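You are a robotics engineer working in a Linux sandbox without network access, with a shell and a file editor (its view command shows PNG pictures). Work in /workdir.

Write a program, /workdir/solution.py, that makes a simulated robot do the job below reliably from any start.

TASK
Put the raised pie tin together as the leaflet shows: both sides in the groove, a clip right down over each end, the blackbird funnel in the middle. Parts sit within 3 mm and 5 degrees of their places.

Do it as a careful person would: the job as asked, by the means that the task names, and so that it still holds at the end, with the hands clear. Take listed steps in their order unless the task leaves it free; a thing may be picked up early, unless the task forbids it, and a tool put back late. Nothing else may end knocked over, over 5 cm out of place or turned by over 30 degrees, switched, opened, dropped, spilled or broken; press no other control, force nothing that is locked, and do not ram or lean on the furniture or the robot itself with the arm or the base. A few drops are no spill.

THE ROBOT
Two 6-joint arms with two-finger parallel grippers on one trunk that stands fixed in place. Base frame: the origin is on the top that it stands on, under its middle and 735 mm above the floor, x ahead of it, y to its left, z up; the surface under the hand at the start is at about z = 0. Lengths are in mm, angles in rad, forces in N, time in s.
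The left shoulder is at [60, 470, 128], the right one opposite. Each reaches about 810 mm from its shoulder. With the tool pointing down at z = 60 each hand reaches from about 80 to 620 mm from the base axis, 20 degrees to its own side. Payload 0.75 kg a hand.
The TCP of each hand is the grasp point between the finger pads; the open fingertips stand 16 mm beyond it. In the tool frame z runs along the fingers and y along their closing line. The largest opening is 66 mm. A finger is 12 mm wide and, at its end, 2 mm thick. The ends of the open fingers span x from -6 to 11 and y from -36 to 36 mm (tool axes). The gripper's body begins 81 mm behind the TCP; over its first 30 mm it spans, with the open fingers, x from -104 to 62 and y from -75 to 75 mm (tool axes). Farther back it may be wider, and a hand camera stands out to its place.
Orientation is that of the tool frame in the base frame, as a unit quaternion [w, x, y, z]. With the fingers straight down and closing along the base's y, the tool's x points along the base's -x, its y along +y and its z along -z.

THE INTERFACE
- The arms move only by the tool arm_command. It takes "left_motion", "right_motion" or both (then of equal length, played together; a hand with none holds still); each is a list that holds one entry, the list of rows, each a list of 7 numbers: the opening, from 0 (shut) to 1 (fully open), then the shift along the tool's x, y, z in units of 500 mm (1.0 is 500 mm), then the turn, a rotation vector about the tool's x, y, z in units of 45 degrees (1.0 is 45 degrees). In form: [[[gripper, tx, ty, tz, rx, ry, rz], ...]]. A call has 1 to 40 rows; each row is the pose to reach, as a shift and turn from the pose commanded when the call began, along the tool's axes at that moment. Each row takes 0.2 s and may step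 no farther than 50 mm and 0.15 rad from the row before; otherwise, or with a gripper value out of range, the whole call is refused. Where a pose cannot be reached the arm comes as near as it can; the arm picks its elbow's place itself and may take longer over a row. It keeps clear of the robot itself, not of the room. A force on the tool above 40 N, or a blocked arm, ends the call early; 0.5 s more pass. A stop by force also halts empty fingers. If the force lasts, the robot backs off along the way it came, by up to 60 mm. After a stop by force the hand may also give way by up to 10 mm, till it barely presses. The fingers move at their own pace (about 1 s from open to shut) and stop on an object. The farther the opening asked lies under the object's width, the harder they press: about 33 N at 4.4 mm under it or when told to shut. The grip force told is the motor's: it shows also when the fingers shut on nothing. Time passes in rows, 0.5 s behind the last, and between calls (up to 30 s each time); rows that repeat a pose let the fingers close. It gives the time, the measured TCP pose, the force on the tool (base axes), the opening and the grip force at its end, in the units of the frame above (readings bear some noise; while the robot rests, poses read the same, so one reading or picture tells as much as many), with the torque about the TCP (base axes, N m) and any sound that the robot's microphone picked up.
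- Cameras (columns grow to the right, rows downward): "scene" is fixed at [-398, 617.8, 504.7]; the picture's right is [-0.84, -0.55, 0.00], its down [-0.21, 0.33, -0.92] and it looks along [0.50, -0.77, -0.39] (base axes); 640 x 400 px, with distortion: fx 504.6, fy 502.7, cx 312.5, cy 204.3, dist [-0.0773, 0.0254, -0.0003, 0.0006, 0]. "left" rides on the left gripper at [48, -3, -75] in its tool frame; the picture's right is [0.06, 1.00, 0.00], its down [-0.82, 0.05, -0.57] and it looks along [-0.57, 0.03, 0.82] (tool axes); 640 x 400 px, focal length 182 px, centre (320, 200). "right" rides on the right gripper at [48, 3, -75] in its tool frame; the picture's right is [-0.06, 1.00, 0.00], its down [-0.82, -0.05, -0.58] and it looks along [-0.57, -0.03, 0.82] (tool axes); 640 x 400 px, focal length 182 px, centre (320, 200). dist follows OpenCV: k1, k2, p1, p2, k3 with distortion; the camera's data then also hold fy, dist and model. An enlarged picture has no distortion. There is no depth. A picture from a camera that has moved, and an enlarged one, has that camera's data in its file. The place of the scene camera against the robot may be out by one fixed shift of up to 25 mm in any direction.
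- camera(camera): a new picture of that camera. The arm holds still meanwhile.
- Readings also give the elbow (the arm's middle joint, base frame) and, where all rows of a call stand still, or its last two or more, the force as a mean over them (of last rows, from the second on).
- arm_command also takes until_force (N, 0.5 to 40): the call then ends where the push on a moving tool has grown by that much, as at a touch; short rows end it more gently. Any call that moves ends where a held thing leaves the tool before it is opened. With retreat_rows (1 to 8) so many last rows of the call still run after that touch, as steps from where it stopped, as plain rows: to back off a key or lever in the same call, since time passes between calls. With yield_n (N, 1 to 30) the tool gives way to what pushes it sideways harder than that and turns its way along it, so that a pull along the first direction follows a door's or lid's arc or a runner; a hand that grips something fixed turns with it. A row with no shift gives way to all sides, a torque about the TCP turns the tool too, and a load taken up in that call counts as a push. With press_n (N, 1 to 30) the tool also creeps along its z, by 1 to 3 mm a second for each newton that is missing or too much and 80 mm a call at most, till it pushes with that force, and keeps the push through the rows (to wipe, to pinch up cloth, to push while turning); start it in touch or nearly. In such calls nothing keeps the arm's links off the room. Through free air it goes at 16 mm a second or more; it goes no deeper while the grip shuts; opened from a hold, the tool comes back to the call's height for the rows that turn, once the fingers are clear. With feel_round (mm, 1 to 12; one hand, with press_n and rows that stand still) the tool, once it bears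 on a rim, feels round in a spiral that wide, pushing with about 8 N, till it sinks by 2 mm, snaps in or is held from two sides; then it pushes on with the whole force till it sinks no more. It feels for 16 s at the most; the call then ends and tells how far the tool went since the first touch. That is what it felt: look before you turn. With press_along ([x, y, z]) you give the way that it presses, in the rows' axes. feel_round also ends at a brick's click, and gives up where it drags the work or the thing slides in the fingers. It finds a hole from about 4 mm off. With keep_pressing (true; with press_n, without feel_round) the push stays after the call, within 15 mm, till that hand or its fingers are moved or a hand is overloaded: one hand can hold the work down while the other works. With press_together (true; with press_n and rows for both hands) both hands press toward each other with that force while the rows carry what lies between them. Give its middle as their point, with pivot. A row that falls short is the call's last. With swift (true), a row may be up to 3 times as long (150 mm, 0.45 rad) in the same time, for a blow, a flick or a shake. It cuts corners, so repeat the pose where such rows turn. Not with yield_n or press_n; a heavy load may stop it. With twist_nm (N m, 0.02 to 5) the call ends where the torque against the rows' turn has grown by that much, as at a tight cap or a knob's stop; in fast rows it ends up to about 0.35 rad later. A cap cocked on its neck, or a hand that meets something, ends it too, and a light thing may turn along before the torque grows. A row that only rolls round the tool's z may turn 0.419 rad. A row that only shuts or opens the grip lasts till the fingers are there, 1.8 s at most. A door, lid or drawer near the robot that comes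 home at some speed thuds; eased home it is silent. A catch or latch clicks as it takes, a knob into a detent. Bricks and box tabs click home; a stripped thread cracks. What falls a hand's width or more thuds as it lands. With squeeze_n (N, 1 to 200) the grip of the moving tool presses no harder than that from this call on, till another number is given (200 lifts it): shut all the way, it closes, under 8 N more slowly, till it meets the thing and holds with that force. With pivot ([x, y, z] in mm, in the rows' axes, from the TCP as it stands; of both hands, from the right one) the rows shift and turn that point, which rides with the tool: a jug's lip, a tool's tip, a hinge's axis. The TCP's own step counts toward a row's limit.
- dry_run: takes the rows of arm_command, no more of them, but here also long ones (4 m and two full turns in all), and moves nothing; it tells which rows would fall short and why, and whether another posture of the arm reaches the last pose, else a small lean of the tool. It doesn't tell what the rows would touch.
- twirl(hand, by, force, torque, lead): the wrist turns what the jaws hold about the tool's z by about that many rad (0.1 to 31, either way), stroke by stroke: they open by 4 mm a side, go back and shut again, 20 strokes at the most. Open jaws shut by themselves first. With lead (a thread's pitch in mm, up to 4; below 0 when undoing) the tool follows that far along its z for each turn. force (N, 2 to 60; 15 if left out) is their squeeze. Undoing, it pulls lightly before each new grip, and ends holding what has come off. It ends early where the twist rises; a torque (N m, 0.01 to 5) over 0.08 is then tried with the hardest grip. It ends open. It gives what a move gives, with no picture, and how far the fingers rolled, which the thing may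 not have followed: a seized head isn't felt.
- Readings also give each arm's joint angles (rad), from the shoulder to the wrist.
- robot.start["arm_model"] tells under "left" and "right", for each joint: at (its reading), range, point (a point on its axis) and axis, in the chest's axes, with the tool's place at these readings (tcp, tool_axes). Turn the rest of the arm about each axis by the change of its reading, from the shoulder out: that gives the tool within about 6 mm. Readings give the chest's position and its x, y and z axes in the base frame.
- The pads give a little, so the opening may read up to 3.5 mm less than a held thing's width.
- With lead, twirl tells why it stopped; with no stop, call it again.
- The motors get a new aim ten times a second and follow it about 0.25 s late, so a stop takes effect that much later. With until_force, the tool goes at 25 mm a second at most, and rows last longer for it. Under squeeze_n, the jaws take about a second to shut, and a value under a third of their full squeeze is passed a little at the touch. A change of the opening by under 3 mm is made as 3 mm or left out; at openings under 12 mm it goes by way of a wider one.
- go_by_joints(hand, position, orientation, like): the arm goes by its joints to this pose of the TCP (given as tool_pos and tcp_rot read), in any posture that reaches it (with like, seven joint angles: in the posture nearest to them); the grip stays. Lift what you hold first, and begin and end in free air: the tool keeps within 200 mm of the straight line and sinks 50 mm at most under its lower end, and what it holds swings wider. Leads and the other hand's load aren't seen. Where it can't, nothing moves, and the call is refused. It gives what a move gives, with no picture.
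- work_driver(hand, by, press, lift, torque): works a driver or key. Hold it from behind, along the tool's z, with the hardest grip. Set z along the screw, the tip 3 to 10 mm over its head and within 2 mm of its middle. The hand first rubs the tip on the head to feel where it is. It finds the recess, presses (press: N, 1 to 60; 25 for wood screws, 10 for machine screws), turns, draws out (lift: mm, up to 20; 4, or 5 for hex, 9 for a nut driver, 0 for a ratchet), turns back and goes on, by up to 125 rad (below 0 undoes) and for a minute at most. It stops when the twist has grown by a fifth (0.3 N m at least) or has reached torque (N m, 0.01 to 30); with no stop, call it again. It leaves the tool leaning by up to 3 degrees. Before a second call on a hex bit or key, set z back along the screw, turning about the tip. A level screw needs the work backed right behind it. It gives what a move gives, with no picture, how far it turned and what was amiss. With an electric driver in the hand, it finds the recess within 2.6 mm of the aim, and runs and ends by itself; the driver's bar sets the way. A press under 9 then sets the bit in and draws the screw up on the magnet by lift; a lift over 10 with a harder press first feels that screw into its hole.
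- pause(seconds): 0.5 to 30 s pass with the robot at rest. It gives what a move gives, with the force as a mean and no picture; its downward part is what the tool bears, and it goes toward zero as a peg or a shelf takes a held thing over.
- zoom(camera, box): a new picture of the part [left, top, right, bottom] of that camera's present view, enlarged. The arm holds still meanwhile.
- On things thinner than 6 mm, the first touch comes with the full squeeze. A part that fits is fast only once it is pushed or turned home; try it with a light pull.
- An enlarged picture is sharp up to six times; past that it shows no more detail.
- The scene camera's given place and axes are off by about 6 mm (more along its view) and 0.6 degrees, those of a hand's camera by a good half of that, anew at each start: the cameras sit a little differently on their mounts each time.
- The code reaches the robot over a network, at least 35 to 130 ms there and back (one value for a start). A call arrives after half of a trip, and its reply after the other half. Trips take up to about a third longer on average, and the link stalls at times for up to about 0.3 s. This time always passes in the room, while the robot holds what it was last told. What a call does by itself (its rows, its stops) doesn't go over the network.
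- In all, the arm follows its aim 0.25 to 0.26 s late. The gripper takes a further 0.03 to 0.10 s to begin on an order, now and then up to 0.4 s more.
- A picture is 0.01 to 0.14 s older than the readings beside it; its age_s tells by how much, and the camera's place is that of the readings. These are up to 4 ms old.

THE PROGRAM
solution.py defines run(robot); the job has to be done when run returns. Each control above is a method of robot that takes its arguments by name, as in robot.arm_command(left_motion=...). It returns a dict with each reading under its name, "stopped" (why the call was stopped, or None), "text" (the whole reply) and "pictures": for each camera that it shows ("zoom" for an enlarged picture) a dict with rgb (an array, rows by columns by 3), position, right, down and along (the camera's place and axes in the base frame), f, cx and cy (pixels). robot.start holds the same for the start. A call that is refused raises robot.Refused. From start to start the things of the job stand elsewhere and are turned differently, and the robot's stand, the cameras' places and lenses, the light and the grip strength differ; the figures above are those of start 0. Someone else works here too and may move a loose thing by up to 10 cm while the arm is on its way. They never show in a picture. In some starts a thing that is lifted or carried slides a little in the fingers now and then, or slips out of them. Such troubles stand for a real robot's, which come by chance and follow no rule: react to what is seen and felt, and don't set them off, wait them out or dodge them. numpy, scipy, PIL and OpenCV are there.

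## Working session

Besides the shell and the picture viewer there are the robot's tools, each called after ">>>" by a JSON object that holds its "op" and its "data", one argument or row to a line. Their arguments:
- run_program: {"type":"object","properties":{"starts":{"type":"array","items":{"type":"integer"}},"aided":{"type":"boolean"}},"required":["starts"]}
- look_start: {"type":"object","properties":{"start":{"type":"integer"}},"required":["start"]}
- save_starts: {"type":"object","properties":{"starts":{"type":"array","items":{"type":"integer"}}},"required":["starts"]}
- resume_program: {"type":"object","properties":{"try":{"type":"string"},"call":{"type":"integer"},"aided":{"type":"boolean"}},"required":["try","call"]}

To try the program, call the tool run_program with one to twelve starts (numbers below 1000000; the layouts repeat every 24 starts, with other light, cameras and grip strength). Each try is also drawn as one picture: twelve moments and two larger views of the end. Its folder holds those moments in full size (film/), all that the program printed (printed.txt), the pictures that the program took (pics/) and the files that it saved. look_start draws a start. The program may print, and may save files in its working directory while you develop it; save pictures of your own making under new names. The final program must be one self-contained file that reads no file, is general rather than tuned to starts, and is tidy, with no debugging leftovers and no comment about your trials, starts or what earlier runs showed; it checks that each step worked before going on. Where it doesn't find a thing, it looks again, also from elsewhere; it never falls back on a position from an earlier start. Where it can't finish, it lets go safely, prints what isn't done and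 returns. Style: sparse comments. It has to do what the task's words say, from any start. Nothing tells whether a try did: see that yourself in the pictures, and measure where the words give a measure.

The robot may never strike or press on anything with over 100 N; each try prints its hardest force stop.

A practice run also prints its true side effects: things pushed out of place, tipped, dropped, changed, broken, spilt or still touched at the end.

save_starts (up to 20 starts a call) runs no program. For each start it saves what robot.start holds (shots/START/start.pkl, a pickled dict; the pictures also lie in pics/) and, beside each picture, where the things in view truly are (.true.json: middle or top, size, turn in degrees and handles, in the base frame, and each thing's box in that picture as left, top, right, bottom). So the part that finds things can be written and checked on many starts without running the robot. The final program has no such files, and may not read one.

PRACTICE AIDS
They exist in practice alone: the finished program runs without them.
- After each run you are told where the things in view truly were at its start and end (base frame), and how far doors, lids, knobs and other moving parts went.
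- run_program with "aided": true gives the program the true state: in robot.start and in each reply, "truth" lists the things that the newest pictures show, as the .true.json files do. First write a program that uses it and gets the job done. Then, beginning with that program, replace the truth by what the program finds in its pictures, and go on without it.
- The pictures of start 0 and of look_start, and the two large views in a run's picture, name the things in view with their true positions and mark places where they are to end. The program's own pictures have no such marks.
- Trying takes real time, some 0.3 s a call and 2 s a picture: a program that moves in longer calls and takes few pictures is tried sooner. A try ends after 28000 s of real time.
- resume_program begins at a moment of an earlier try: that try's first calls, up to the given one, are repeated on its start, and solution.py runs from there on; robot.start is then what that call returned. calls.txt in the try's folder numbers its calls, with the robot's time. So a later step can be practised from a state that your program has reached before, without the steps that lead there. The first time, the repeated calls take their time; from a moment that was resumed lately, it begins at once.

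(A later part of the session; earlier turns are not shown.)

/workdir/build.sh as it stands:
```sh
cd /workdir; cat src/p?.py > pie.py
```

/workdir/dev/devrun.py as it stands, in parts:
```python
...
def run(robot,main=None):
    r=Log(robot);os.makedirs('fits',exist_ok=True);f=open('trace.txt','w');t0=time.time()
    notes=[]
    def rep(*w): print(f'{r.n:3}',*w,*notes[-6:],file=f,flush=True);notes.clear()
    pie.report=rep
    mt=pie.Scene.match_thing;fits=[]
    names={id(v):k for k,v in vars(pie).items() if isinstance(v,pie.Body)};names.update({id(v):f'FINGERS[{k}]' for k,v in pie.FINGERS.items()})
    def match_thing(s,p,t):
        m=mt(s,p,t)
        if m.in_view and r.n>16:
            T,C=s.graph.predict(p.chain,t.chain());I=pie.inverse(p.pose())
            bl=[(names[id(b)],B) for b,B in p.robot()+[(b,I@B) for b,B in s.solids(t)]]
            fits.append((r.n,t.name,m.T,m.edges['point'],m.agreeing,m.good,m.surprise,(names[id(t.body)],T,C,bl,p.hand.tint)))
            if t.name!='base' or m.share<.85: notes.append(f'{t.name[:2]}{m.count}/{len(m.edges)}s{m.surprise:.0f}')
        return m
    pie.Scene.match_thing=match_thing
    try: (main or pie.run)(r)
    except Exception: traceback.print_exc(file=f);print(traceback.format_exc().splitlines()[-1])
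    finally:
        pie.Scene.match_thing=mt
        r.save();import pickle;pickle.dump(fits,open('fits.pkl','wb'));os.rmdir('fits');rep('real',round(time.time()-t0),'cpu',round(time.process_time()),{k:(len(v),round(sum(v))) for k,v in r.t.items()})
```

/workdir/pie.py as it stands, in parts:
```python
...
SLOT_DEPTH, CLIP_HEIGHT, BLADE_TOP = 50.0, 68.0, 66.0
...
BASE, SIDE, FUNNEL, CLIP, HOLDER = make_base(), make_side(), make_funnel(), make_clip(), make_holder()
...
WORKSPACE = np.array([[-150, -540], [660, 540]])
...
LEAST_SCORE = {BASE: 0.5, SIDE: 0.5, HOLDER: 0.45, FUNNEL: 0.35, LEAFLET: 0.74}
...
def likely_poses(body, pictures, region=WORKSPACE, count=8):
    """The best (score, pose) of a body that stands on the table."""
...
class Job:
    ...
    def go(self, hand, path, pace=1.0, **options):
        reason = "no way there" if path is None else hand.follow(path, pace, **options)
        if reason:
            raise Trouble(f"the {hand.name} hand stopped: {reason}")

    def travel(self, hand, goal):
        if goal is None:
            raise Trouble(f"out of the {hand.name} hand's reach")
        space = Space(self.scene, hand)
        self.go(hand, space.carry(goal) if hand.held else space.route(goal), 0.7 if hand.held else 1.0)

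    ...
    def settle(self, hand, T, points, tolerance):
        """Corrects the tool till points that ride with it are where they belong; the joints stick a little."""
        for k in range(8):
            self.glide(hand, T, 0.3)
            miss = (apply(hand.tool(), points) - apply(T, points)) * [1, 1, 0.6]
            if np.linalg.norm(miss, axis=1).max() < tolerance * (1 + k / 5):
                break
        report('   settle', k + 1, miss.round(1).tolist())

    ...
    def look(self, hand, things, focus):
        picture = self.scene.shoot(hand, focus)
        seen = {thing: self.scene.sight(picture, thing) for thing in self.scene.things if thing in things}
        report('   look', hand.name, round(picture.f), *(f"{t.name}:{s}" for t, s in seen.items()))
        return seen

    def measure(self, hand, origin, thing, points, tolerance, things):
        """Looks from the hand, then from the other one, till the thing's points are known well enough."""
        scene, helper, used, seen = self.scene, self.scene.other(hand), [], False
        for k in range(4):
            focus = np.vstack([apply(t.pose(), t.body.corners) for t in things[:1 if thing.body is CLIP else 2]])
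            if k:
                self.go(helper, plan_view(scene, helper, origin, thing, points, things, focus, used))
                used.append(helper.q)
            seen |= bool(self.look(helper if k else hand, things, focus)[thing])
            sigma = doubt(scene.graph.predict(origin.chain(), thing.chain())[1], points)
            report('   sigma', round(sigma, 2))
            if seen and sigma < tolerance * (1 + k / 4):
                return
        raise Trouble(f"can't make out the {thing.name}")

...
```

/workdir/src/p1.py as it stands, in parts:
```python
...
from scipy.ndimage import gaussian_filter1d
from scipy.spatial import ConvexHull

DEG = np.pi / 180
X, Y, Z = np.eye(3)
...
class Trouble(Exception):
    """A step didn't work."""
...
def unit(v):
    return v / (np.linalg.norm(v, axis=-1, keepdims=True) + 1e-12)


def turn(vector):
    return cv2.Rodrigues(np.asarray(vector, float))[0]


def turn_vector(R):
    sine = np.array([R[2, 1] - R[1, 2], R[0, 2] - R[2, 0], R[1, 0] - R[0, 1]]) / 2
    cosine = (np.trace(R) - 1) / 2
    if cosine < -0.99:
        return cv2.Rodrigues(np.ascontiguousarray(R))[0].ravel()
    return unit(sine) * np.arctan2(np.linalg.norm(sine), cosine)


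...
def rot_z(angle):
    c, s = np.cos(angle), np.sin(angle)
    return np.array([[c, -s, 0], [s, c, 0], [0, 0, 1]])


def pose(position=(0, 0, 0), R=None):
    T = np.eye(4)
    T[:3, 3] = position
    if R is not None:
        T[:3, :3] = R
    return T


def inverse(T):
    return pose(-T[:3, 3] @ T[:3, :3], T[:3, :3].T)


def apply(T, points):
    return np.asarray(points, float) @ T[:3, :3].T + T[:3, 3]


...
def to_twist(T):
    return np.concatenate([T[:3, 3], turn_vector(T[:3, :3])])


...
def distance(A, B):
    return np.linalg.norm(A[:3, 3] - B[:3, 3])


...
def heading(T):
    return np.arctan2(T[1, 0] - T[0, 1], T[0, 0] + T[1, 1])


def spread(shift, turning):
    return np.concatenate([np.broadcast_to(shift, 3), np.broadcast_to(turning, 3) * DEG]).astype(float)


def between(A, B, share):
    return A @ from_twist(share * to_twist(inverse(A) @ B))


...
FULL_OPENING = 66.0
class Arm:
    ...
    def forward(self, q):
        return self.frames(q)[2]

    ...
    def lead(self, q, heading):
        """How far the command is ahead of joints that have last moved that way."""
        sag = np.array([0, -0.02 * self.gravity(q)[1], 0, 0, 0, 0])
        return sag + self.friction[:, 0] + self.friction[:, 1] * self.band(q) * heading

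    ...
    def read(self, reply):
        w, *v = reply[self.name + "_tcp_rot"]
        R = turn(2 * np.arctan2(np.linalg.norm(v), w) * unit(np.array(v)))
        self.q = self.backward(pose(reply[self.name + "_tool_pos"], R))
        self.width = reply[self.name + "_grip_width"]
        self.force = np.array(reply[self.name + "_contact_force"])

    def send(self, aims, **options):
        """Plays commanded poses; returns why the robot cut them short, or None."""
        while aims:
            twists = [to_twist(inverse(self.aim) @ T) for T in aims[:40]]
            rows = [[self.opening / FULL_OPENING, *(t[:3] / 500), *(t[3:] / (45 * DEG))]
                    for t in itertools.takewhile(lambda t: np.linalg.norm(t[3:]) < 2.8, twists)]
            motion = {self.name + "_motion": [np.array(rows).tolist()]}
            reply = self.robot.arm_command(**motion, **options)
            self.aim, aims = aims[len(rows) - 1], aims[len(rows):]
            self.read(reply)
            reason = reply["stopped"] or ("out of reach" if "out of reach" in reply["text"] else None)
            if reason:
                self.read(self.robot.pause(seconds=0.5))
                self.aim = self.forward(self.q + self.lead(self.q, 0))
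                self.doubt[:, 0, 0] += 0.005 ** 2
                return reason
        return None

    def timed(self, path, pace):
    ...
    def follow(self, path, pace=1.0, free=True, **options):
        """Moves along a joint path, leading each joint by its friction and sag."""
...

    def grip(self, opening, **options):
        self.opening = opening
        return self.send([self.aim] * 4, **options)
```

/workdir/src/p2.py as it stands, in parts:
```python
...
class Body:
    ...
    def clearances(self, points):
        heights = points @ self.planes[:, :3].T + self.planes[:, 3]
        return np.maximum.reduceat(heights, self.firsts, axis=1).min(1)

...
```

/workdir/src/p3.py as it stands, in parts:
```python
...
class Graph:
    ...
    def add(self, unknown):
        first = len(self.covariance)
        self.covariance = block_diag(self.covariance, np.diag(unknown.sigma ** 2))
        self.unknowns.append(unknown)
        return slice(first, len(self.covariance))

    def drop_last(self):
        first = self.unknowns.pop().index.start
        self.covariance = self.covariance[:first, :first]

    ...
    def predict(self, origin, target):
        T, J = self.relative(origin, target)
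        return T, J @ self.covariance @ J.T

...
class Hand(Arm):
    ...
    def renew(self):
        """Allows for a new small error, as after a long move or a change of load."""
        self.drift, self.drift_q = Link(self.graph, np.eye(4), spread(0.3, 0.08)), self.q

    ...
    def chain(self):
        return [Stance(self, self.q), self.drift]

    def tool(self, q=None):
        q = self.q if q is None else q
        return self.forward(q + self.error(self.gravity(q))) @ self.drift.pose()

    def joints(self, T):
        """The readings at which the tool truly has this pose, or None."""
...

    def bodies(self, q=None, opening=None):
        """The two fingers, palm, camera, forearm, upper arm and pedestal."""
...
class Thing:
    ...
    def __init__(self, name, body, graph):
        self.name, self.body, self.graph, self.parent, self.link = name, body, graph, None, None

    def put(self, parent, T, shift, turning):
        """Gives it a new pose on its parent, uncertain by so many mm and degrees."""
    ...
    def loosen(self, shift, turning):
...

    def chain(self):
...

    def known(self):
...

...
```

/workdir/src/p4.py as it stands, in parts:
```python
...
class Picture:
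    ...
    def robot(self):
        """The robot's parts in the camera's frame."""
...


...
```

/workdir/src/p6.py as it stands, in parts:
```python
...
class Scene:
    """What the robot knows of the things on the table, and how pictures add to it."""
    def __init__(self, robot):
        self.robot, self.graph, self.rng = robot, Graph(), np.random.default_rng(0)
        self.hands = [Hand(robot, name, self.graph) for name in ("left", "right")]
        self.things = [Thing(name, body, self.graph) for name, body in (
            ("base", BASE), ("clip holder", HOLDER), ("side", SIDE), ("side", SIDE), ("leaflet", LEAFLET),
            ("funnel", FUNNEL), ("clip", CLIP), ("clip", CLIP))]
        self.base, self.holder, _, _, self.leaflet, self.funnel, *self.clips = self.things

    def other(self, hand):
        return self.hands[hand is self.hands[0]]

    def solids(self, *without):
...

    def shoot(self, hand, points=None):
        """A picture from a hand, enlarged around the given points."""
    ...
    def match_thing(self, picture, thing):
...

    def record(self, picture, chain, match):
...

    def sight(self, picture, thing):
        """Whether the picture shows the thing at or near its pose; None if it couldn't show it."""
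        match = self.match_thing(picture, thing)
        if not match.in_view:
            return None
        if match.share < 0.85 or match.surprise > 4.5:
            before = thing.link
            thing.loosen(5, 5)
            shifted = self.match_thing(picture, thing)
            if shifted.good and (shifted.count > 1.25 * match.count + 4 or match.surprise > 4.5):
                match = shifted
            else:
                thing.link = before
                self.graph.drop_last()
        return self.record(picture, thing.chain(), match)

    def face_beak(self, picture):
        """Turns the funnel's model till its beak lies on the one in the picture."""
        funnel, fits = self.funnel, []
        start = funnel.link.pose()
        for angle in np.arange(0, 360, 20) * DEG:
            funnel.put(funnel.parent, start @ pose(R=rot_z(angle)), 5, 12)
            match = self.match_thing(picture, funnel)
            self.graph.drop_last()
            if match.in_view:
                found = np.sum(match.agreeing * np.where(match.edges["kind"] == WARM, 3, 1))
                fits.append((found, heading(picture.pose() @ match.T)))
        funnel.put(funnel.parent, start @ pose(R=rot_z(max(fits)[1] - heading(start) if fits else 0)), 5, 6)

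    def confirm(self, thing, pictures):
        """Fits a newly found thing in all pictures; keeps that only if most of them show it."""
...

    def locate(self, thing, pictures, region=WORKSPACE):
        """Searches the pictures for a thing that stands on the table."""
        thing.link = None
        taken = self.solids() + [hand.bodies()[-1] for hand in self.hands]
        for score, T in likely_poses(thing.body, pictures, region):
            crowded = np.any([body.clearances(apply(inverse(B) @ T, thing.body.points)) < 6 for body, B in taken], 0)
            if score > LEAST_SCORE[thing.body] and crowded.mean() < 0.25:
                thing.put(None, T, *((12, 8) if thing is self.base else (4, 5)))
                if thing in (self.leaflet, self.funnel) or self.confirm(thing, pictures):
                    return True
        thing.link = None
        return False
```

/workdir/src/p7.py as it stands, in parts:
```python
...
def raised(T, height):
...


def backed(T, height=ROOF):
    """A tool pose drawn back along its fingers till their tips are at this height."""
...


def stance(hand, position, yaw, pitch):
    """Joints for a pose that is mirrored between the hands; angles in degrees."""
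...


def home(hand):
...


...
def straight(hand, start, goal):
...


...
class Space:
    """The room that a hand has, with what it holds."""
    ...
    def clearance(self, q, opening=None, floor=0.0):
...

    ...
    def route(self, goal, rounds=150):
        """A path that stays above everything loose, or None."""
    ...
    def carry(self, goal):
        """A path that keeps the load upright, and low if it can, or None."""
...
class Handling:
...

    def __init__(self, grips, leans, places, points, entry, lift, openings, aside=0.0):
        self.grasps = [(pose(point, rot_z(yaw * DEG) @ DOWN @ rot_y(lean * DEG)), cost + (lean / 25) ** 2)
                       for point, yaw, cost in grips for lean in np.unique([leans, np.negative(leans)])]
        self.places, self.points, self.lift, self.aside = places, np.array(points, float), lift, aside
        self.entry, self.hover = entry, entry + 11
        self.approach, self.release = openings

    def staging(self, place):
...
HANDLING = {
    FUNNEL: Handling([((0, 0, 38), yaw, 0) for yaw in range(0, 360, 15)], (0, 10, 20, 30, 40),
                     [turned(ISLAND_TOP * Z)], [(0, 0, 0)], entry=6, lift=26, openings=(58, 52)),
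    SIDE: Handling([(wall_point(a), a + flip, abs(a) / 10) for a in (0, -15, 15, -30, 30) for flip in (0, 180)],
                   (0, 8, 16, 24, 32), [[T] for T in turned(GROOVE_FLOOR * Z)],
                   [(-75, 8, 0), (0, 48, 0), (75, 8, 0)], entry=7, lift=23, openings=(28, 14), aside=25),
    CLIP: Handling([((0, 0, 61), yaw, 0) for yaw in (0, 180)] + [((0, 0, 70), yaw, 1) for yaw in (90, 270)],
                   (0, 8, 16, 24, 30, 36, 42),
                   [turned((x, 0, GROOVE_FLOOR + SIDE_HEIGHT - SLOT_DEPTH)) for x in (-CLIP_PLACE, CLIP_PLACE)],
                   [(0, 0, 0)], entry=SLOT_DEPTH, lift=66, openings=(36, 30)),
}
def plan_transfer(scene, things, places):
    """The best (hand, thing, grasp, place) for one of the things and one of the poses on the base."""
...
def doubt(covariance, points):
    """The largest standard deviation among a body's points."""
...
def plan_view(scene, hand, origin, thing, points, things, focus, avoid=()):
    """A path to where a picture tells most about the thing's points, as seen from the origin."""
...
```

```bash
cd /workdir && python - <<'E'
import re
def sub(f,a,b):
    s=open(f).read();assert s.count(a)==1,(f,a,s.count(a));open(f,'w').write(s.replace(a,b))
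sub('src/p1.py','from scipy.spatial import ConvexHull\n','from scipy.spatial import ConvexHull\nfrom scipy.spatial.transform import Rotation\n')
sub('src/p1.py','''        w, *v = reply[self.name + "_tcp_rot"]
        R = turn(2 * np.arctan2(np.linalg.norm(v), w) * unit(np.array(v)))
''','''        R = Rotation.from_quat(np.roll(reply[self.name + "_tcp_rot"], -1)).as_matrix()
''')
sub('src/p1.py','''                self.read(self.robot.pause(seconds=0.5))
                self.aim = self.forward(self.q + self.lead(self.q, 0))
                self.doubt[:, 0, 0] += 0.005 ** 2
                return reason
        return None
''','''                self.rest()
                return reason
        return None

    def rest(self):
        """Commands the pose that the arm has: that takes the load off it and makes the command known."""
        reply = self.robot.pause(seconds=0.5)
        self.read(reply)
        self.aim = self.forward(self.q + self.lead(self.q, 0))
        orientation = np.roll(Rotation.from_matrix(self.aim[:3, :3]).as_quat(), 1)
        try:
            self.read(self.robot.go_by_joints(hand=self.name, position=self.aim[:3, 3].tolist(),
                                              orientation=orientation.tolist(),
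                                              like=list(reply[self.name + "_joint angles"])))
        except self.robot.Refused:
            self.doubt[:, 0, 0] += 0.008 ** 2
''')
sub('src/p1.py','''    def grip(self, opening, **options):
        self.opening = opening
        return self.send([self.aim] * 4, **options)
''','''    def grip(self, opening):
        self.opening = opening
        self.send([self.aim] * 4)
''')
# scene
sub('src/p6.py','''        """Whether the picture shows the thing at or near its pose; None if it couldn't show it."""
        match = self.match_thing(picture, thing)
        if not match.in_view:
            return None
        if match.share < 0.85 or match.surprise > 4.5:
            before = thing.link
            thing.loosen(5, 5)
            shifted = self.match_thing(picture, thing)
            if shifted.good and (shifted.count > 1.25 * match.count + 4 or match.surprise > 4.5):
                match = shifted
            else:
                thing.link = before
                self.graph.drop_last()
        return self.record(picture, thing.chain(), match)
''','''        """Whether the picture shows the thing at or near its pose; None if it can't tell."""
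        match = self.match_thing(picture, thing)
        if not match.in_view:
            return None
        if match.share < 0.8 or match.surprise > 4.5:
            before = thing.link
            thing.loosen(5, 5)
            shifted = self.match_thing(picture, thing)
            if shifted.good and shifted.count >= 28 and shifted.share > 0.72 and (
                    shifted.count > 1.3 * match.count + 4 or match.surprise > 4.5):
                return self.record(picture, thing.chain(), shifted)
            thing.link = before
            self.graph.drop_last()
        if match.surprise < 4.5 and self.record(picture, thing.chain(), match):
            return True
        return False if len(match.edges) >= 30 and match.share < 0.45 else None
''')
sub('src/p6.py','''        funnel.put(funnel.parent, start @ pose(R=rot_z(max(fits)[1] - heading(start) if fits else 0)), 5, 6)
''','''        funnel.put(funnel.parent, start @ pose(R=rot_z(max(fits)[1] - heading(start) if fits else 0)), 5, 6)
        self.beak_known = bool(self.sight(picture, funnel))
''')
sub('src/p6.py','''*self.clips = self.things
''','''*self.clips = self.things
        self.beak_known = False
''')
s=open('src/p6.py').read()
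s=s[:s.index('    def locate(')]+'''    def locate(self, thing, pictures, region=WORKSPACE):
        """Searches the pictures for a thing that stands on the table; if it isn't found, its pose stays."""
        before, thing.link = thing.link, None
        taken = self.solids() + [hand.bodies()[-1] for hand in self.hands]
        for score, T in likely_poses(thing.body, pictures, region):
            crowded = np.any([body.clearances(apply(inverse(B) @ T, thing.body.points)) < 6 for body, B in taken], 0)
            if score > LEAST_SCORE[thing.body] and crowded.mean() < 0.25:
                if thing in (self.base, self.holder) and thing.last is not None and (inverse(thing.last) @ T)[0, 0] < 0:
                    T = T @ pose(R=rot_z(np.pi))
                thing.put(None, T, *((12, 8) if thing is self.base else (4, 5)))
                if thing in (self.leaflet, self.funnel) or self.confirm(thing, pictures):
                    thing.last = T
                    self.beak_known &= thing is not self.funnel
                    return True
        thing.link = before
        return False

    def review(self, picture):
        """Checks all things against a whole picture, and looks nearby for any that has left its place."""
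        for thing in self.things:
            if thing.known() and len(thing.body.edges) and (thing is not self.funnel or self.beak_known):
                if self.sight(picture, thing) is False and thing.parent is None:
                    self.locate(thing, [picture], thing.pose()[:2, 3] + [[-120], [120]])
'''
open('src/p6.py','w').write(s)
sub('src/p3.py','''        self.name, self.body, self.graph, self.parent, self.link = name, body, graph, None, None
''','''        self.name, self.body, self.graph = name, body, graph
        self.parent = self.link = self.last = None
''')
sub('src/p7.py','''    def __init__(self, grips, leans, places, points, entry, lift, openings, aside=0.0):''','''    def __init__(self, grips, leans, places, points, entry, lift, openings, widths, push, play, aside=0.0):''')
sub('src/p7.py','''        self.entry, self.hover = entry, entry + 11
''','''        self.entry, self.hover, self.widths, self.push, self.play = entry, entry + 11, widths, push, play
''')
sub('src/p7.py','''lift=26, openings=(58, 52)),''','''lift=26, openings=(58, 52),
                     widths=(26, 36), push=8, play=((0.4, 0.4, 0.2), (0.3, 0.3, 3))),''')
sub('src/p7.py','''openings=(28, 14), aside=25),''','''openings=(28, 14),
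                   widths=(0.5, 6), push=9, play=((1.3, 0.7, 0.2), (0.2, 0.2, 1.0)), aside=25),''')
sub('src/p7.py','''openings=(36, 30)),''','''openings=(36, 30),
                   widths=(6, 18), push=26, play=((1.5, 1.0, 0.7), (1, 1.5, 2.5))),''')
E
cat > src/p8.py <<'E'


# ---------------------------------------------------------------- the job

SURVEY = [((280, 260, 275), 0, -4), ((220, 110, 265), 80, -4), ((240, 260, 275), 0, 14), ((185, 290, 265), 10, 31)]
STEPS = [(FUNNEL, "the funnel"), (SIDE, "the first side"), (SIDE, "the second side"),
         (CLIP, "the first clip"), (CLIP, "the second clip")]


def report(*words):
    pass


class Job:
    def __init__(self, robot):
        self.scene = Scene(robot)
        self.seated = {}

    # -------- moving

    def go(self, hand, path, pace=1.0, **options):
        reason = "no way there" if path is None else hand.follow(path, pace, **options)
        if reason:
            raise Trouble(f"the {hand.name} hand stopped: {reason}")
        if hand.held and not holds(hand, hand.held):
            raise Trouble(f"the {hand.held.name} slipped out")

    def travel(self, hand, goal):
        if goal is None:
            raise Trouble(f"out of the {hand.name} hand's reach")
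        space = Space(self.scene, hand)
        self.go(hand, space.carry(goal) if hand.held else space.route(goal), 0.7 if hand.held else 1.0)

    def park(self, hand):
        if np.abs(hand.q - home(hand)).max() > 0.1:
            self.travel(hand, home(hand))

    def glide(self, hand, T, pace=0.5, **options):
        self.go(hand, straight(hand, hand.tool(), T), pace, **options)

    def settle(self, hand, T, points, tolerance):
        """Corrects the tool till points that ride with it are where they belong; the joints stick a little."""
        for k in range(10):
            miss = (apply(hand.tool(), points) - apply(T, points)) * [1, 1, 0.6]
            if np.linalg.norm(miss, axis=1).max() < tolerance * (1 + k / 5):
                report('   settle', k, miss.round(1).tolist())
                return
            self.glide(hand, T, 0.3)
        hand.rest()
        raise Trouble(f"the {hand.name} hand doesn't come to its place")

    def press(self, hand, T, way, push):
        """Brings the tool down to T, so far below, in steps and with at most that push; returns what is left."""
        self.glide(hand, raised(T, way), 0.15, free=False)
        idle = min(hand.force[2], 6)
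        for _ in range(25):
            miss = T[:3, 3] - hand.tool()[:3, 3]
            left = -miss[2]
            report('   down', (-miss).round(1), hand.force)
            if left < 0.2 or hand.force[2] - idle > push * (1 if left > 2 else 0.45):
                break
            step = pose([*(0.6 * miss[:2]).clip(-1.5, 1.5), -min(max(left, 1), 2 if way - left < 8 else 5)])
            if hand.send([between(hand.aim, step @ hand.aim, 0.5)] + [step @ hand.aim] * 2):
                break
        left = hand.tool()[2, 3] - T[2, 3]
        hand.rest()
        return left

    def withdraw(self, hand):
        """Draws a hand out from among the things, with what it still holds."""
        thing = hand.held
        if thing and holds(hand, thing):
            rise = HANDLING[thing.body].staging(HANDLING[thing.body].places[0][0])[2, 3] - thing.pose()[2, 3]
            if rise > 2:
                self.glide(hand, raised(hand.tool(), rise), 0.3, free=False)
            return
        if thing:
            hand.held = thing.parent = thing.link = None
        if distance(backed(hand.tool()), hand.tool()) > 5:
            self.glide(hand, hand.tool() @ pose(-3 * Z), 0.2, free=False)
            self.glide(hand, backed(hand.tool()), 0.4)
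        if hand.opening < FULL_OPENING:
            hand.grip(FULL_OPENING)

    # -------- looking

    def survey(self, wander):
        """Pictures from above the table, from viewpoints that are scattered by wander."""
        scene, pictures = self.scene, []
        for views in (SURVEY[:1], SURVEY[1:]):
            for hand in scene.hands:
                for position, yaw, pitch in [] if hand.held else views:
                    x, y, z, turning, leaning = wander * scene.rng.uniform(-1, 1, 5) * [50, 60, 25, 40, 10]
                    goal = stance(hand, np.add(position, [x, y, z]), yaw + turning, pitch + leaning)
                    space = Space(scene, hand)
                    path = space.route(goal) if hand.joints(hand.tool(goal)) is not None and space.clearance(goal) > 15 else None
                    if path is not None:
                        self.go(hand, path)
                        pictures.append(scene.shoot(hand))
                if len(views) > 1 and not hand.held:
                    self.travel(hand, stance(hand, *SURVEY[0]))
        return pictures

    def search(self):
        """Finds whatever isn't known to be somewhere."""
        scene = self.scene
        for wander in (0, 0.7, 1):
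            missing = [thing for thing in scene.things if thing.link is None]
            if not set(missing) - {scene.leaflet}:
                return
            pictures = self.survey(wander)
            for thing in missing:
                if thing.body is not CLIP:
                    scene.locate(thing, pictures)
                elif thing.last is None and scene.holder.known():
                    thing.last = pose((30 if thing is scene.clips[0] else -30, 0, BLADE_TOP - SLOT_DEPTH))
                    thing.put(scene.holder, thing.last, (1, 0.4, 0.3), 0.7)
            report('   searched', len(pictures), [(t.name, t.known()) for t in missing])
        for thing in scene.things:
            if thing.link is None and thing is not scene.leaflet:
                raise Trouble(f"can't find the {thing.name}")

    def look(self, hand, things, focus):
        picture = self.scene.shoot(hand, focus)
        seen = {thing: self.scene.sight(picture, thing) for thing in self.scene.things if thing in things}
        report('   look', hand.name, round(picture.f), *(f"{t.name}:{s}" for t, s in seen.items()))
        return seen

    def measure(self, hand, origin, thing, points, tolerance, things):
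        """Looks from the hand, then from the other one, till the thing's points are known well enough."""
        scene, helper, used = self.scene, self.scene.other(hand), []
        wanted = [t for t in (thing, origin) if isinstance(t, Thing)]
        verdicts = {t: [] for t in wanted}
        for k in range(5):
            focus = np.vstack([apply(t.pose(), t.body.corners) for t in things[:1 if thing.body is CLIP else 2]])
            if k:
                self.go(helper, plan_view(scene, helper, origin, thing, points, things, focus, used))
                used.append(helper.q)
            seen = self.look(helper if k else hand, things, focus)
            for t in wanted:
                verdicts[t].append(seen[t])
            sigma = doubt(scene.graph.predict(origin.chain(), thing.chain())[1], points)
            report('   sigma', round(sigma, 2))
            unseen = [t for t in wanted if True not in verdicts[t]]
            if not unseen and sigma < tolerance * (1 + k / 3):
                return
            for t in unseen:
                if verdicts[t].count(False) >= (3 if t.parent else 2):
                    self.give_up_on(t)
        raise Trouble(f"can't make out the {thing.name}")

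    def give_up_on(self, thing):
        if thing.parent is self.scene.holder:
            thing = thing.parent
        if thing.parent is None:
            thing.link = None
        raise Trouble(f"the {thing.name} isn't where it was")

    # -------- handling

    def choose(self, body):
        """Plans the next transfer and brings the hand over the part, till the plan fits what it sees there."""
        scene = self.scene
        for _ in range(4):
            things = [t for t in scene.things if t.body is body and t.known() and t not in self.seated]
            plan = plan_transfer(scene, things, self.free_places(body))
            if plan is None:
                raise Trouble(f"no hand can move the {things[0].name}")
            hand, thing, grasp, place = plan
            report(thing.name, hand.name, grasp[:3, 3].round(), round(np.arcsin(grasp[2, 0]) / DEG))
            planned = thing.pose(), scene.base.pose()
            self.park(scene.other(hand))
            self.travel(hand, hand.joints(backed(planned[0] @ grasp)))
            scene.review(scene.shoot(hand))
            report('   reviewed')
            if thing is scene.funnel and not scene.beak_known:
                scene.face_beak(scene.shoot(hand, apply(thing.pose(), body.corners)))
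            if all(near(A, B, 15, 8) for A, B in zip(planned, (thing.pose(), scene.base.pose()))):
                break
        return plan

    def free_places(self, body):
        return [T for poses in HANDLING[body].places for T in poses
                if not any(P is Q for P in poses for Q in self.seated.values())]

    def pick(self, hand, thing, grasp):
        handling, point = HANDLING[thing.body], grasp[None, :3, 3]
        things = [thing] + [thing.parent] * bool(thing.parent)
        self.measure(hand, hand, thing, point, 1.2, things)
        hand.grip(handling.approach)
        self.glide(hand, backed(thing.pose() @ grasp))
        self.glide(hand, thing.pose() @ grasp @ pose(-6 * Z), until_force=25)
        if self.look(hand, [thing], apply(thing.pose(), thing.body.corners))[thing] is False:
            raise Trouble(f"the {thing.name} isn't between the fingers")
        self.settle(hand, thing.pose() @ grasp, np.zeros((1, 3)), 1.0)
        held = inverse(hand.tool()) @ thing.pose()
        hand.grip(0)
        report('   gripped', hand.width, to_twist(held @ grasp).round(2))
        if not holds(hand, thing):
            hand.grip(handling.approach)
            raise Trouble(f"the grip missed the {thing.name}")
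        hand.renew()
        hand.held = thing
        thing.put(hand, held, 1.5, 2)
        self.glide(hand, raised(hand.tool(), handling.lift), 0.3, free=False)
        self.look(hand, [thing], apply(thing.pose(), thing.body.corners))
        report('   lifted', hand.width, (thing.link.value / spread(1, 1)).round(1))

    def site(self, body, place):
        """Where a part belongs; a clip goes by the flanges of the two sides."""
        if body is not CLIP:
            return self.scene.base.pose() @ place
        return between(*(t.pose() @ inverse(P) for t, P in self.seated.items() if t.body is SIDE), 0.5) @ place

    def place(self, hand, place):
        scene, thing = self.scene, hand.held
        handling, base = HANDLING[thing.body], scene.base
        sides = [t for t in self.seated if t.body is SIDE]
        things, origin = [thing, base, *sides], sides[0] if thing.body is CLIP else base

        def tool_for(T):
            return self.site(thing.body, T) @ inverse(thing.link.pose())

        self.travel(hand, hand.joints(tool_for(handling.staging(place))))
        thing.loosen(1.0, 1.0)
        self.measure(hand, origin, thing, handling.points, 0.6, things)
        report('   staged', hand.width, (thing.link.value / spread(1, 1)).round(1))
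        if handling.aside:
            self.glide(hand, tool_for(raised(place, handling.hover) @ pose(3 * Y)), 0.3)
        aim = place @ pose(bool(handling.aside) * 0.3 * Y)
        self.glide(hand, tool_for(raised(aim, handling.entry + 4)), 0.3)
        self.measure(hand, origin, thing, handling.points, 0.6, things)
        self.settle(hand, tool_for(raised(aim, handling.entry + 3)), apply(thing.link.pose(), handling.points), 0.7)
        beyond = 0.8 * (thing.body is CLIP)
        left = self.press(hand, tool_for(raised(aim, -beyond)), handling.entry + beyond + 0.5, handling.push)
        report('   pressed', round(left, 1), self.offset(thing, place))
        if left > (handling.entry - 10 if thing.body is CLIP else 3):
            thing.loosen(2, 2)
            base.loosen(2, 1.5)
            raise Trouble(f"the {thing.name} doesn't go in")
        hand.grip(handling.release)
        hand.held = None
        hand.renew()
        thing.put(base, inverse(base.pose()) @ self.site(thing.body, place), *handling.play)
        base.loosen(1.5, 1.0)
        self.seated[thing] = place
        self.withdraw(hand)
        self.measure(hand, base, thing, handling.points, 0.8, things)
        report('   result', self.offset(thing, place))

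    def offset(self, thing, place):
        return (to_twist(inverse(self.scene.base.pose() @ place) @ thing.pose()) / spread(1, 1)).round(1)

    def fit(self, body):
        self.search()
        hand = next((hand for hand in self.scene.hands if hand.held), None)
        if hand is None:
            hand, thing, grasp, self.goal = self.choose(body)
            self.pick(hand, thing, grasp)
        self.place(hand, self.goal)

    def assemble(self):
        for count, (body, name) in enumerate(STEPS):
            for attempt in range(4):
                try:
                    for hand in self.scene.hands:
                        self.withdraw(hand)
                    if len(self.seated) == count:
                        self.fit(body)
                    break
                except (Trouble, self.scene.robot.Refused) as trouble:
                    report('TROUBLE', trouble)
                    print(f"{name}: {trouble}")
            else:
                return
        for hand in self.scene.hands:
            self.park(hand)


def holds(hand, thing):
    least, most = HANDLING[thing.body].widths
    return least < hand.width < most


def near(A, B, shift, turning):
    return distance(A, B) < shift and np.linalg.norm(turn_vector(A[:3, :3].T @ B[:3, :3])) < turning * DEG


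def run(robot):
    Job(robot).assemble()
E
python - <<'E'
f='/workdir/dev/devrun.py';s=open(f).read()
s=s.replace("    pie.Scene.match_thing=match_thing\n","""    pie.Scene.match_thing=match_thing
    lk=pie.Job.look
    def look(job,hand,things,focus):
        seen=lk(job,hand,things,focus);tr=r.log[-1][2].get('truth')
        if tr:
            def err(t):
                T=t.pose();c=pie.apply(T,{'base':(0,0,8.5),'funnel':(0,0,46),'clip':(0,0,34),'side':(0,24.5,37.5)}.get(t.name,(0,0,33)))
                k=[e for e in tr if t.name in e['name'] and ('holder' in e['name'])==('holder' in t.name)]
                if not k: return None
                e=min(k,key=lambda e:np.linalg.norm(c-e['centre']));return np.r_[c-e['centre'],(pie.heading(T)/pie.DEG-e['yaw']+90)%180-90],e['tilt']
            es=[(t.name,err(t)) for t in things[:2]]
            print('    err',*(f'{n}{e[0]}t{e[1]}' for n,e in es if e is not None),file=f,flush=True)
        return seen
    pie.Job.look=look
""").replace("        pie.Scene.match_thing=mt\n","        pie.Scene.match_thing=mt;pie.Job.look=lk\n")
open(f,'w').write(s)
E
sh build.sh; echo "import sys;sys.path[:0]=['/workdir/dev']
from devrun import run" > solution.py; python -c "import pie"
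```

```text
(no output)
```

```bash
cd /workdir && python - <<'E'
f='src/p8.py';s=open(f).read()
a='''                if len(views) > 1 and not hand.held:
                    self.travel(hand, stance(hand, *SURVEY[0]))
'''
assert a in s;open(f,'w').write(s.replace(a,''))
E
sh build.sh
```

```text
(no output)
```

>>> {"op": "run_program", "data": {
  "starts": [0,1,3,4,5,6],
  "aided": true
}}

```text
start 0: the program ran to its end; ended at 423 s after 227 calls; force stops 0; side effects: none; picture: runs/017_start0/film.png
truly, at the start (base frame, mm): pie tin base middle [195.0, -79.0, 9.0], turned 46.0 degrees; fluted tin side middle [225.0, 254.0, 38.0], turned 112.0 degrees; fluted tin side middle [241.0, -387.0, 38.0], turned 82.0 degrees; copper clip middle [12.0, -254.0, 50.0], turned -85.0 degrees; copper clip middle [17.0, -313.0, 50.0], turned -85.0 degrees; blackbird pie funnel middle [114.0, 181.0, 46.0], turned -60.0 degrees; leaflet middle [487.0, -97.0, 133.0], turned -84.0 degrees; clip holder middle [14.0, -284.0, 33.0], turned -85.0 degrees
truly, at the end (base frame, mm): pie tin base middle [195.0, -79.0, 9.0], turned 46.0 degrees; fluted tin side middle [177.0, -62.0, 42.0], turned 46.0 degrees; fluted tin side middle [213.0, -95.0, 42.0], turned -134.0 degrees; copper clip middle [133.0, -142.0, 63.0], turned -132.0 degrees; copper clip middle [258.0, -12.0, 63.0], turned -133.0 degrees; blackbird pie funnel middle [195.0, -79.0, 57.0], turned 46.0 degrees; clip holder middle [14.0, -284.0, 33.0], turned -85.0 degrees; leaflet middle [487.0, -97.0, 133.0], turned -84.0 degrees

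start 1: the program ran to its end; ended at 495 s after 253 calls; force stops 0; side effects: none; picture: runs/017_start1/film.png
truly, at the start (base frame, mm): pie tin base middle [192.0, -72.0, 9.0], turned -31.0 degrees; fluted tin side middle [122.0, 303.0, 38.0], turned 51.0 degrees; fluted tin side middle [244.0, -339.0, 38.0], turned -55.0 degrees; copper clip middle [92.0, -271.0, 50.0], turned -77.0 degrees; copper clip middle [106.0, -329.0, 50.0], turned -77.0 degrees; blackbird pie funnel middle [22.0, 123.0, 46.0], turned 103.0 degrees; clip holder middle [99.0, -300.0, 33.0], turned -77.0 degrees
truly, at the end (base frame, mm): pie tin base middle [192.0, -73.0, 9.0], turned -31.0 degrees; fluted tin side middle [205.0, -52.0, 42.0], turned -31.0 degrees; fluted tin side middle [179.0, -94.0, 42.0], turned 149.0 degrees; copper clip middle [115.0, -26.0, 63.0], turned 149.0 degrees; copper clip middle [269.0, -120.0, 63.0], turned -32.0 degrees; blackbird pie funnel middle [192.0, -73.0, 57.0], turned 146.0 degrees; clip holder middle [98.0, -300.0, 33.0], turned -77.0 degrees
the first side: the side isn't between the fingers

start 3: the program ran to its end; ended at 493 s after 240 calls; force stops 0; side effects: none; picture: runs/017_start3/film.png
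truly, at the start (base frame, mm): pie tin base middle [143.0, 24.0, 9.0], turned -88.0 degrees; fluted tin side middle [242.0, 297.0, 38.0], turned -71.0 degrees; fluted tin side middle [233.0, -200.0, 38.0], turned -76.0 degrees; copper clip middle [75.0, -181.0, 50.0], turned -114.0 degrees; copper clip middle [51.0, -236.0, 50.0], turned -114.0 degrees; blackbird pie funnel middle [34.0, 84.0, 46.0], turned -105.0 degrees; clip holder middle [63.0, -209.0, 33.0], turned -114.0 degrees
truly, at the end (base frame, mm): pie tin base middle [135.0, 8.0, 9.0], turned -92.0 degrees; fluted tin side middle [111.0, 10.0, 42.0], turned 88.0 degrees; fluted tin side middle [160.0, 7.0, 42.0], turned -92.0 degrees; copper clip middle [133.0, -79.0, 63.0], turned -91.0 degrees; copper clip middle [51.0, -236.0, 50.0], turned -114.0 degrees; blackbird pie funnel middle [135.0, 9.0, 57.0], turned -92.0 degrees; clip holder middle [63.0, -209.0, 33.0], turned -114.0 degrees
the second side: the left hand stopped: stopped in row 13 (left hand): the held thing left the tool; the commanded pose is now the measured one
the second clip: the right hand stopped: stopped in row 16 (right hand): the arm was blocked (upper arm on something outside); the commanded pose is now the measured one
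the second clip: the right hand stopped: stopped in row 5 (right hand): the arm was blocked (upper arm on something outside); the commanded pose is now the measured one
the second clip: the right hand stopped: stopped in row 4 (right hand): the arm was blocked (upper arm on something outside); the commanded pose is now the measured one
the second clip: the right hand stopped: stopped in row 4 (right hand): the arm was blocked (upper arm on something outside); the commanded pose is now the measured one

start 4: the program ran to its end; ended at 541 s after 282 calls; force stops 0; side effects: none; picture: runs/017_start4/film.png
truly, at the start (base frame, mm): pie tin base middle [201.0, 31.0, 9.0], turned -145.0 degrees; fluted tin side middle [85.0, 340.0, 38.0], turned 7.0 degrees; fluted tin side middle [310.0, -195.0, 38.0], turned 32.0 degrees; copper clip middle [88.0, -177.0, 50.0], turned -94.0 degrees; copper clip middle [83.0, -237.0, 50.0], turned -94.0 degrees; blackbird pie funnel middle [95.0, 200.0, 46.0], turned -108.0 degrees; leaflet middle [499.0, 123.0, 133.0], turned -82.0 degrees; clip holder middle [86.0, -207.0, 33.0], turned -94.0 degrees
truly, at the end (base frame, mm): pie tin base middle [202.0, 30.0, 9.0], turned -146.0 degrees; fluted tin side middle [189.0, 51.0, 42.0], turned 33.0 degrees; fluted tin side middle [215.0, 9.0, 42.0], turned -147.0 degrees; copper clip middle [127.0, -19.0, 63.0], turned -149.0 degrees; copper clip middle [279.0, 80.0, 63.0], turned 34.0 degrees; blackbird pie funnel middle [202.0, 29.0, 57.0], turned -146.0 degrees; clip holder middle [86.0, -207.0, 33.0], turned -94.0 degrees; leaflet middle [499.0, 123.0, 133.0], turned -82.0 degrees
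the second side: the left hand stopped: out of reach

start 5: the program ran to its end; ended at 508 s after 260 calls; force stops 0; side effects: none; picture: runs/017_start5/film.png
truly, at the start (base frame, mm): pie tin base middle [192.0, 84.0, 9.0], turned -30.0 degrees; fluted tin side middle [199.0, 319.0, 38.0], turned 51.0 degrees; fluted tin side middle [195.0, -313.0, 38.0], turned -74.0 degrees; blackbird pie funnel middle [13.0, 192.0, 46.0], turned 51.0 degrees; leaflet middle [506.0, 55.0, 133.0], turned -93.0 degrees
truly, at the end (base frame, mm): pie tin base middle [192.0, 84.0, 9.0], turned -30.0 degrees; fluted tin side middle [204.0, 105.0, 42.0], turned -29.0 degrees; fluted tin side middle [180.0, 62.0, 42.0], turned 151.0 degrees; copper clip middle [270.0, 40.0, 63.0], turned -28.0 degrees; copper clip middle [113.0, 129.0, 63.0], turned 151.0 degrees; blackbird pie funnel middle [193.0, 83.0, 57.0], turned 60.0 degrees; clip holder middle [67.0, -237.0, 33.0], turned -106.0 degrees; leaflet middle [506.0, 55.0, 133.0], turned -93.0 degrees

start 6: the program ran to its end; ended at 501 s after 247 calls; force stops 0; side effects: none; picture: runs/017_start6/film.png
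truly, at the start (base frame, mm): pie tin base middle [172.0, -115.0, 9.0], turned 10.0 degrees; fluted tin side middle [233.0, 135.0, 38.0], turned 36.0 degrees; fluted tin side middle [296.0, -346.0, 38.0], turned -90.0 degrees; copper clip middle [72.0, -264.0, 50.0], turned -63.0 degrees; copper clip middle [99.0, -318.0, 50.0], turned -63.0 degrees; blackbird pie funnel middle [106.0, 7.0, 46.0], turned -55.0 degrees; clip holder middle [86.0, -291.0, 33.0], turned -63.0 degrees
truly, at the end (base frame, mm): pie tin base middle [172.0, -113.0, 9.0], turned 10.0 degrees; fluted tin side middle [177.0, -137.0, 42.0], turned -170.0 degrees; fluted tin side middle [168.0, -89.0, 42.0], turned 10.0 degrees; copper clip middle [262.0, -96.0, 63.0], turned 10.0 degrees; blackbird pie funnel middle [173.0, -113.0, 57.0], turned 9.0 degrees; clip holder middle [87.0, -291.0, 33.0], turned -64.0 degrees
the second side: can't make out the side
```

```bash
cd /workdir; grep -n TROUBLE runs/017_start[1346]/trace.txt | cut -c1-110; tail -qn1 runs/017*/trace.txt | cut -c1-60; grep -h -e result runs/017*/trace.txt | sed 's/   */ /g' | cut -c1-50 | paste - - - - - | cut -c1-260
```

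```text
runs/017_start1/trace.txt:43: 57 TROUBLE the side isn't between the fingers
runs/017_start3/trace.txt:93:111 TROUBLE the left hand stopped: stopped in row 13 (left hand): the held thing 
runs/017_start3/trace.txt:196:227 TROUBLE the right hand stopped: stopped in row 16 (right hand): the arm was 
runs/017_start3/trace.txt:198:230 TROUBLE the right hand stopped: stopped in row 5 (right hand): the arm was b
runs/017_start3/trace.txt:200:235 TROUBLE the right hand stopped: stopped in row 4 (right hand): the arm was b
runs/017_start3/trace.txt:202:240 TROUBLE the right hand stopped: stopped in row 4 (right hand): the arm was b
runs/017_start4/trace.txt:85:106 TROUBLE the left hand stopped: out of reach
runs/017_start6/trace.txt:102:112 TROUBLE can't make out the side
227 real 603 cpu 37 {'arm_command': (159, 492), 'camera': (2
253 real 708 cpu 52 {'arm_command': (177, 571), 'camera': (2
240 real 679 cpu 54 {'arm_command': (157, 535), 'camera': (3
282 real 778 cpu 54 {'arm_command': (200, 636), 'camera': (2
260 real 724 cpu 57 {'arm_command': (183, 588), 'camera': (2
247 real 711 cpu 51 {'arm_command': (173, 577), 'camera': (2
 49 result [ 0.6 0.4 0.1 0.1 -0. -0.9]	 88 result [-0.6 -0.3 0. 0. 0. 0.5]	130 result [ 0.3 0.3 -0. 0. -0.1 0.4]	178 result [ 0.8 -1.2 -0.4 -0.8 -0.3 1.5]	225 result [ 1.9 1. 0.2 0.2 -0.3 1.1]
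 49 result [ 0.4 -0.6 0.1 -0.1 -0.1 0.3]	102 result [ 0.6 0.3 0.1 -0. -0. -1.1]	144 result [-0.6 -0.3 0.1 -0.1 0.2 0.1]	198 result [ 0.5 0.4 -0.2 -0.2 -1. -1.4]	251 result [-1.1 1. 0.7 -0.1 0.4 1.5]
 53 result [-0.2 -0.6 0.1 -0. 0.1 -1.7]	 94 result [ 0.1 0.1 0.1 -0. 0.1 0.4]	177 result [ 0.2 0.2 0.2 -0.1 -0. -0.5]	223 result [ 1.8 0.7 -0.2 0.4 0.2 1.5]	 51 result [ 0.2 -0.3 -0. 0.1 0. -0.7]
 94 result [-0. 0.5 0.1 -0. -0.1 0.1]	152 result [-0.4 -0.2 -0. -0. -0.1 -0.3]	209 result [ 0.9 1.6 0.1 0.9 -1. -0.1]	279 result [ 0.2 1. -0.8 -0.6 -1.6 -0.2]	 59 result [ 0.6 0.2 0. 0.1 -0.1 -0.3]
105 result [ 0.7 0.2 0.1 -0. 0.1 -0. ]	147 result [ 0.6 0.3 -0. -0.1 -0.1 0. ]	207 result [ 1.3 -1.7 0.7 -2. -1.2 0.1]	258 result [-1.2 0.5 -0. -0. 0.3 -0.8]	 50 result [-0.1 0.2 0. 0.1 -0.2 1.4]
 89 result [-0.2 0.1 0.1 -0. -0.1 0. ]	138 result [-0.5 -0.3 -0.1 0. 0.1 -0.5]	188 result [-0.3 0.1 -0.3 0.5 0.3 -0.7]	244 result [-0.3 0.8 0.1 1.5 -1.5 0.4]	
```

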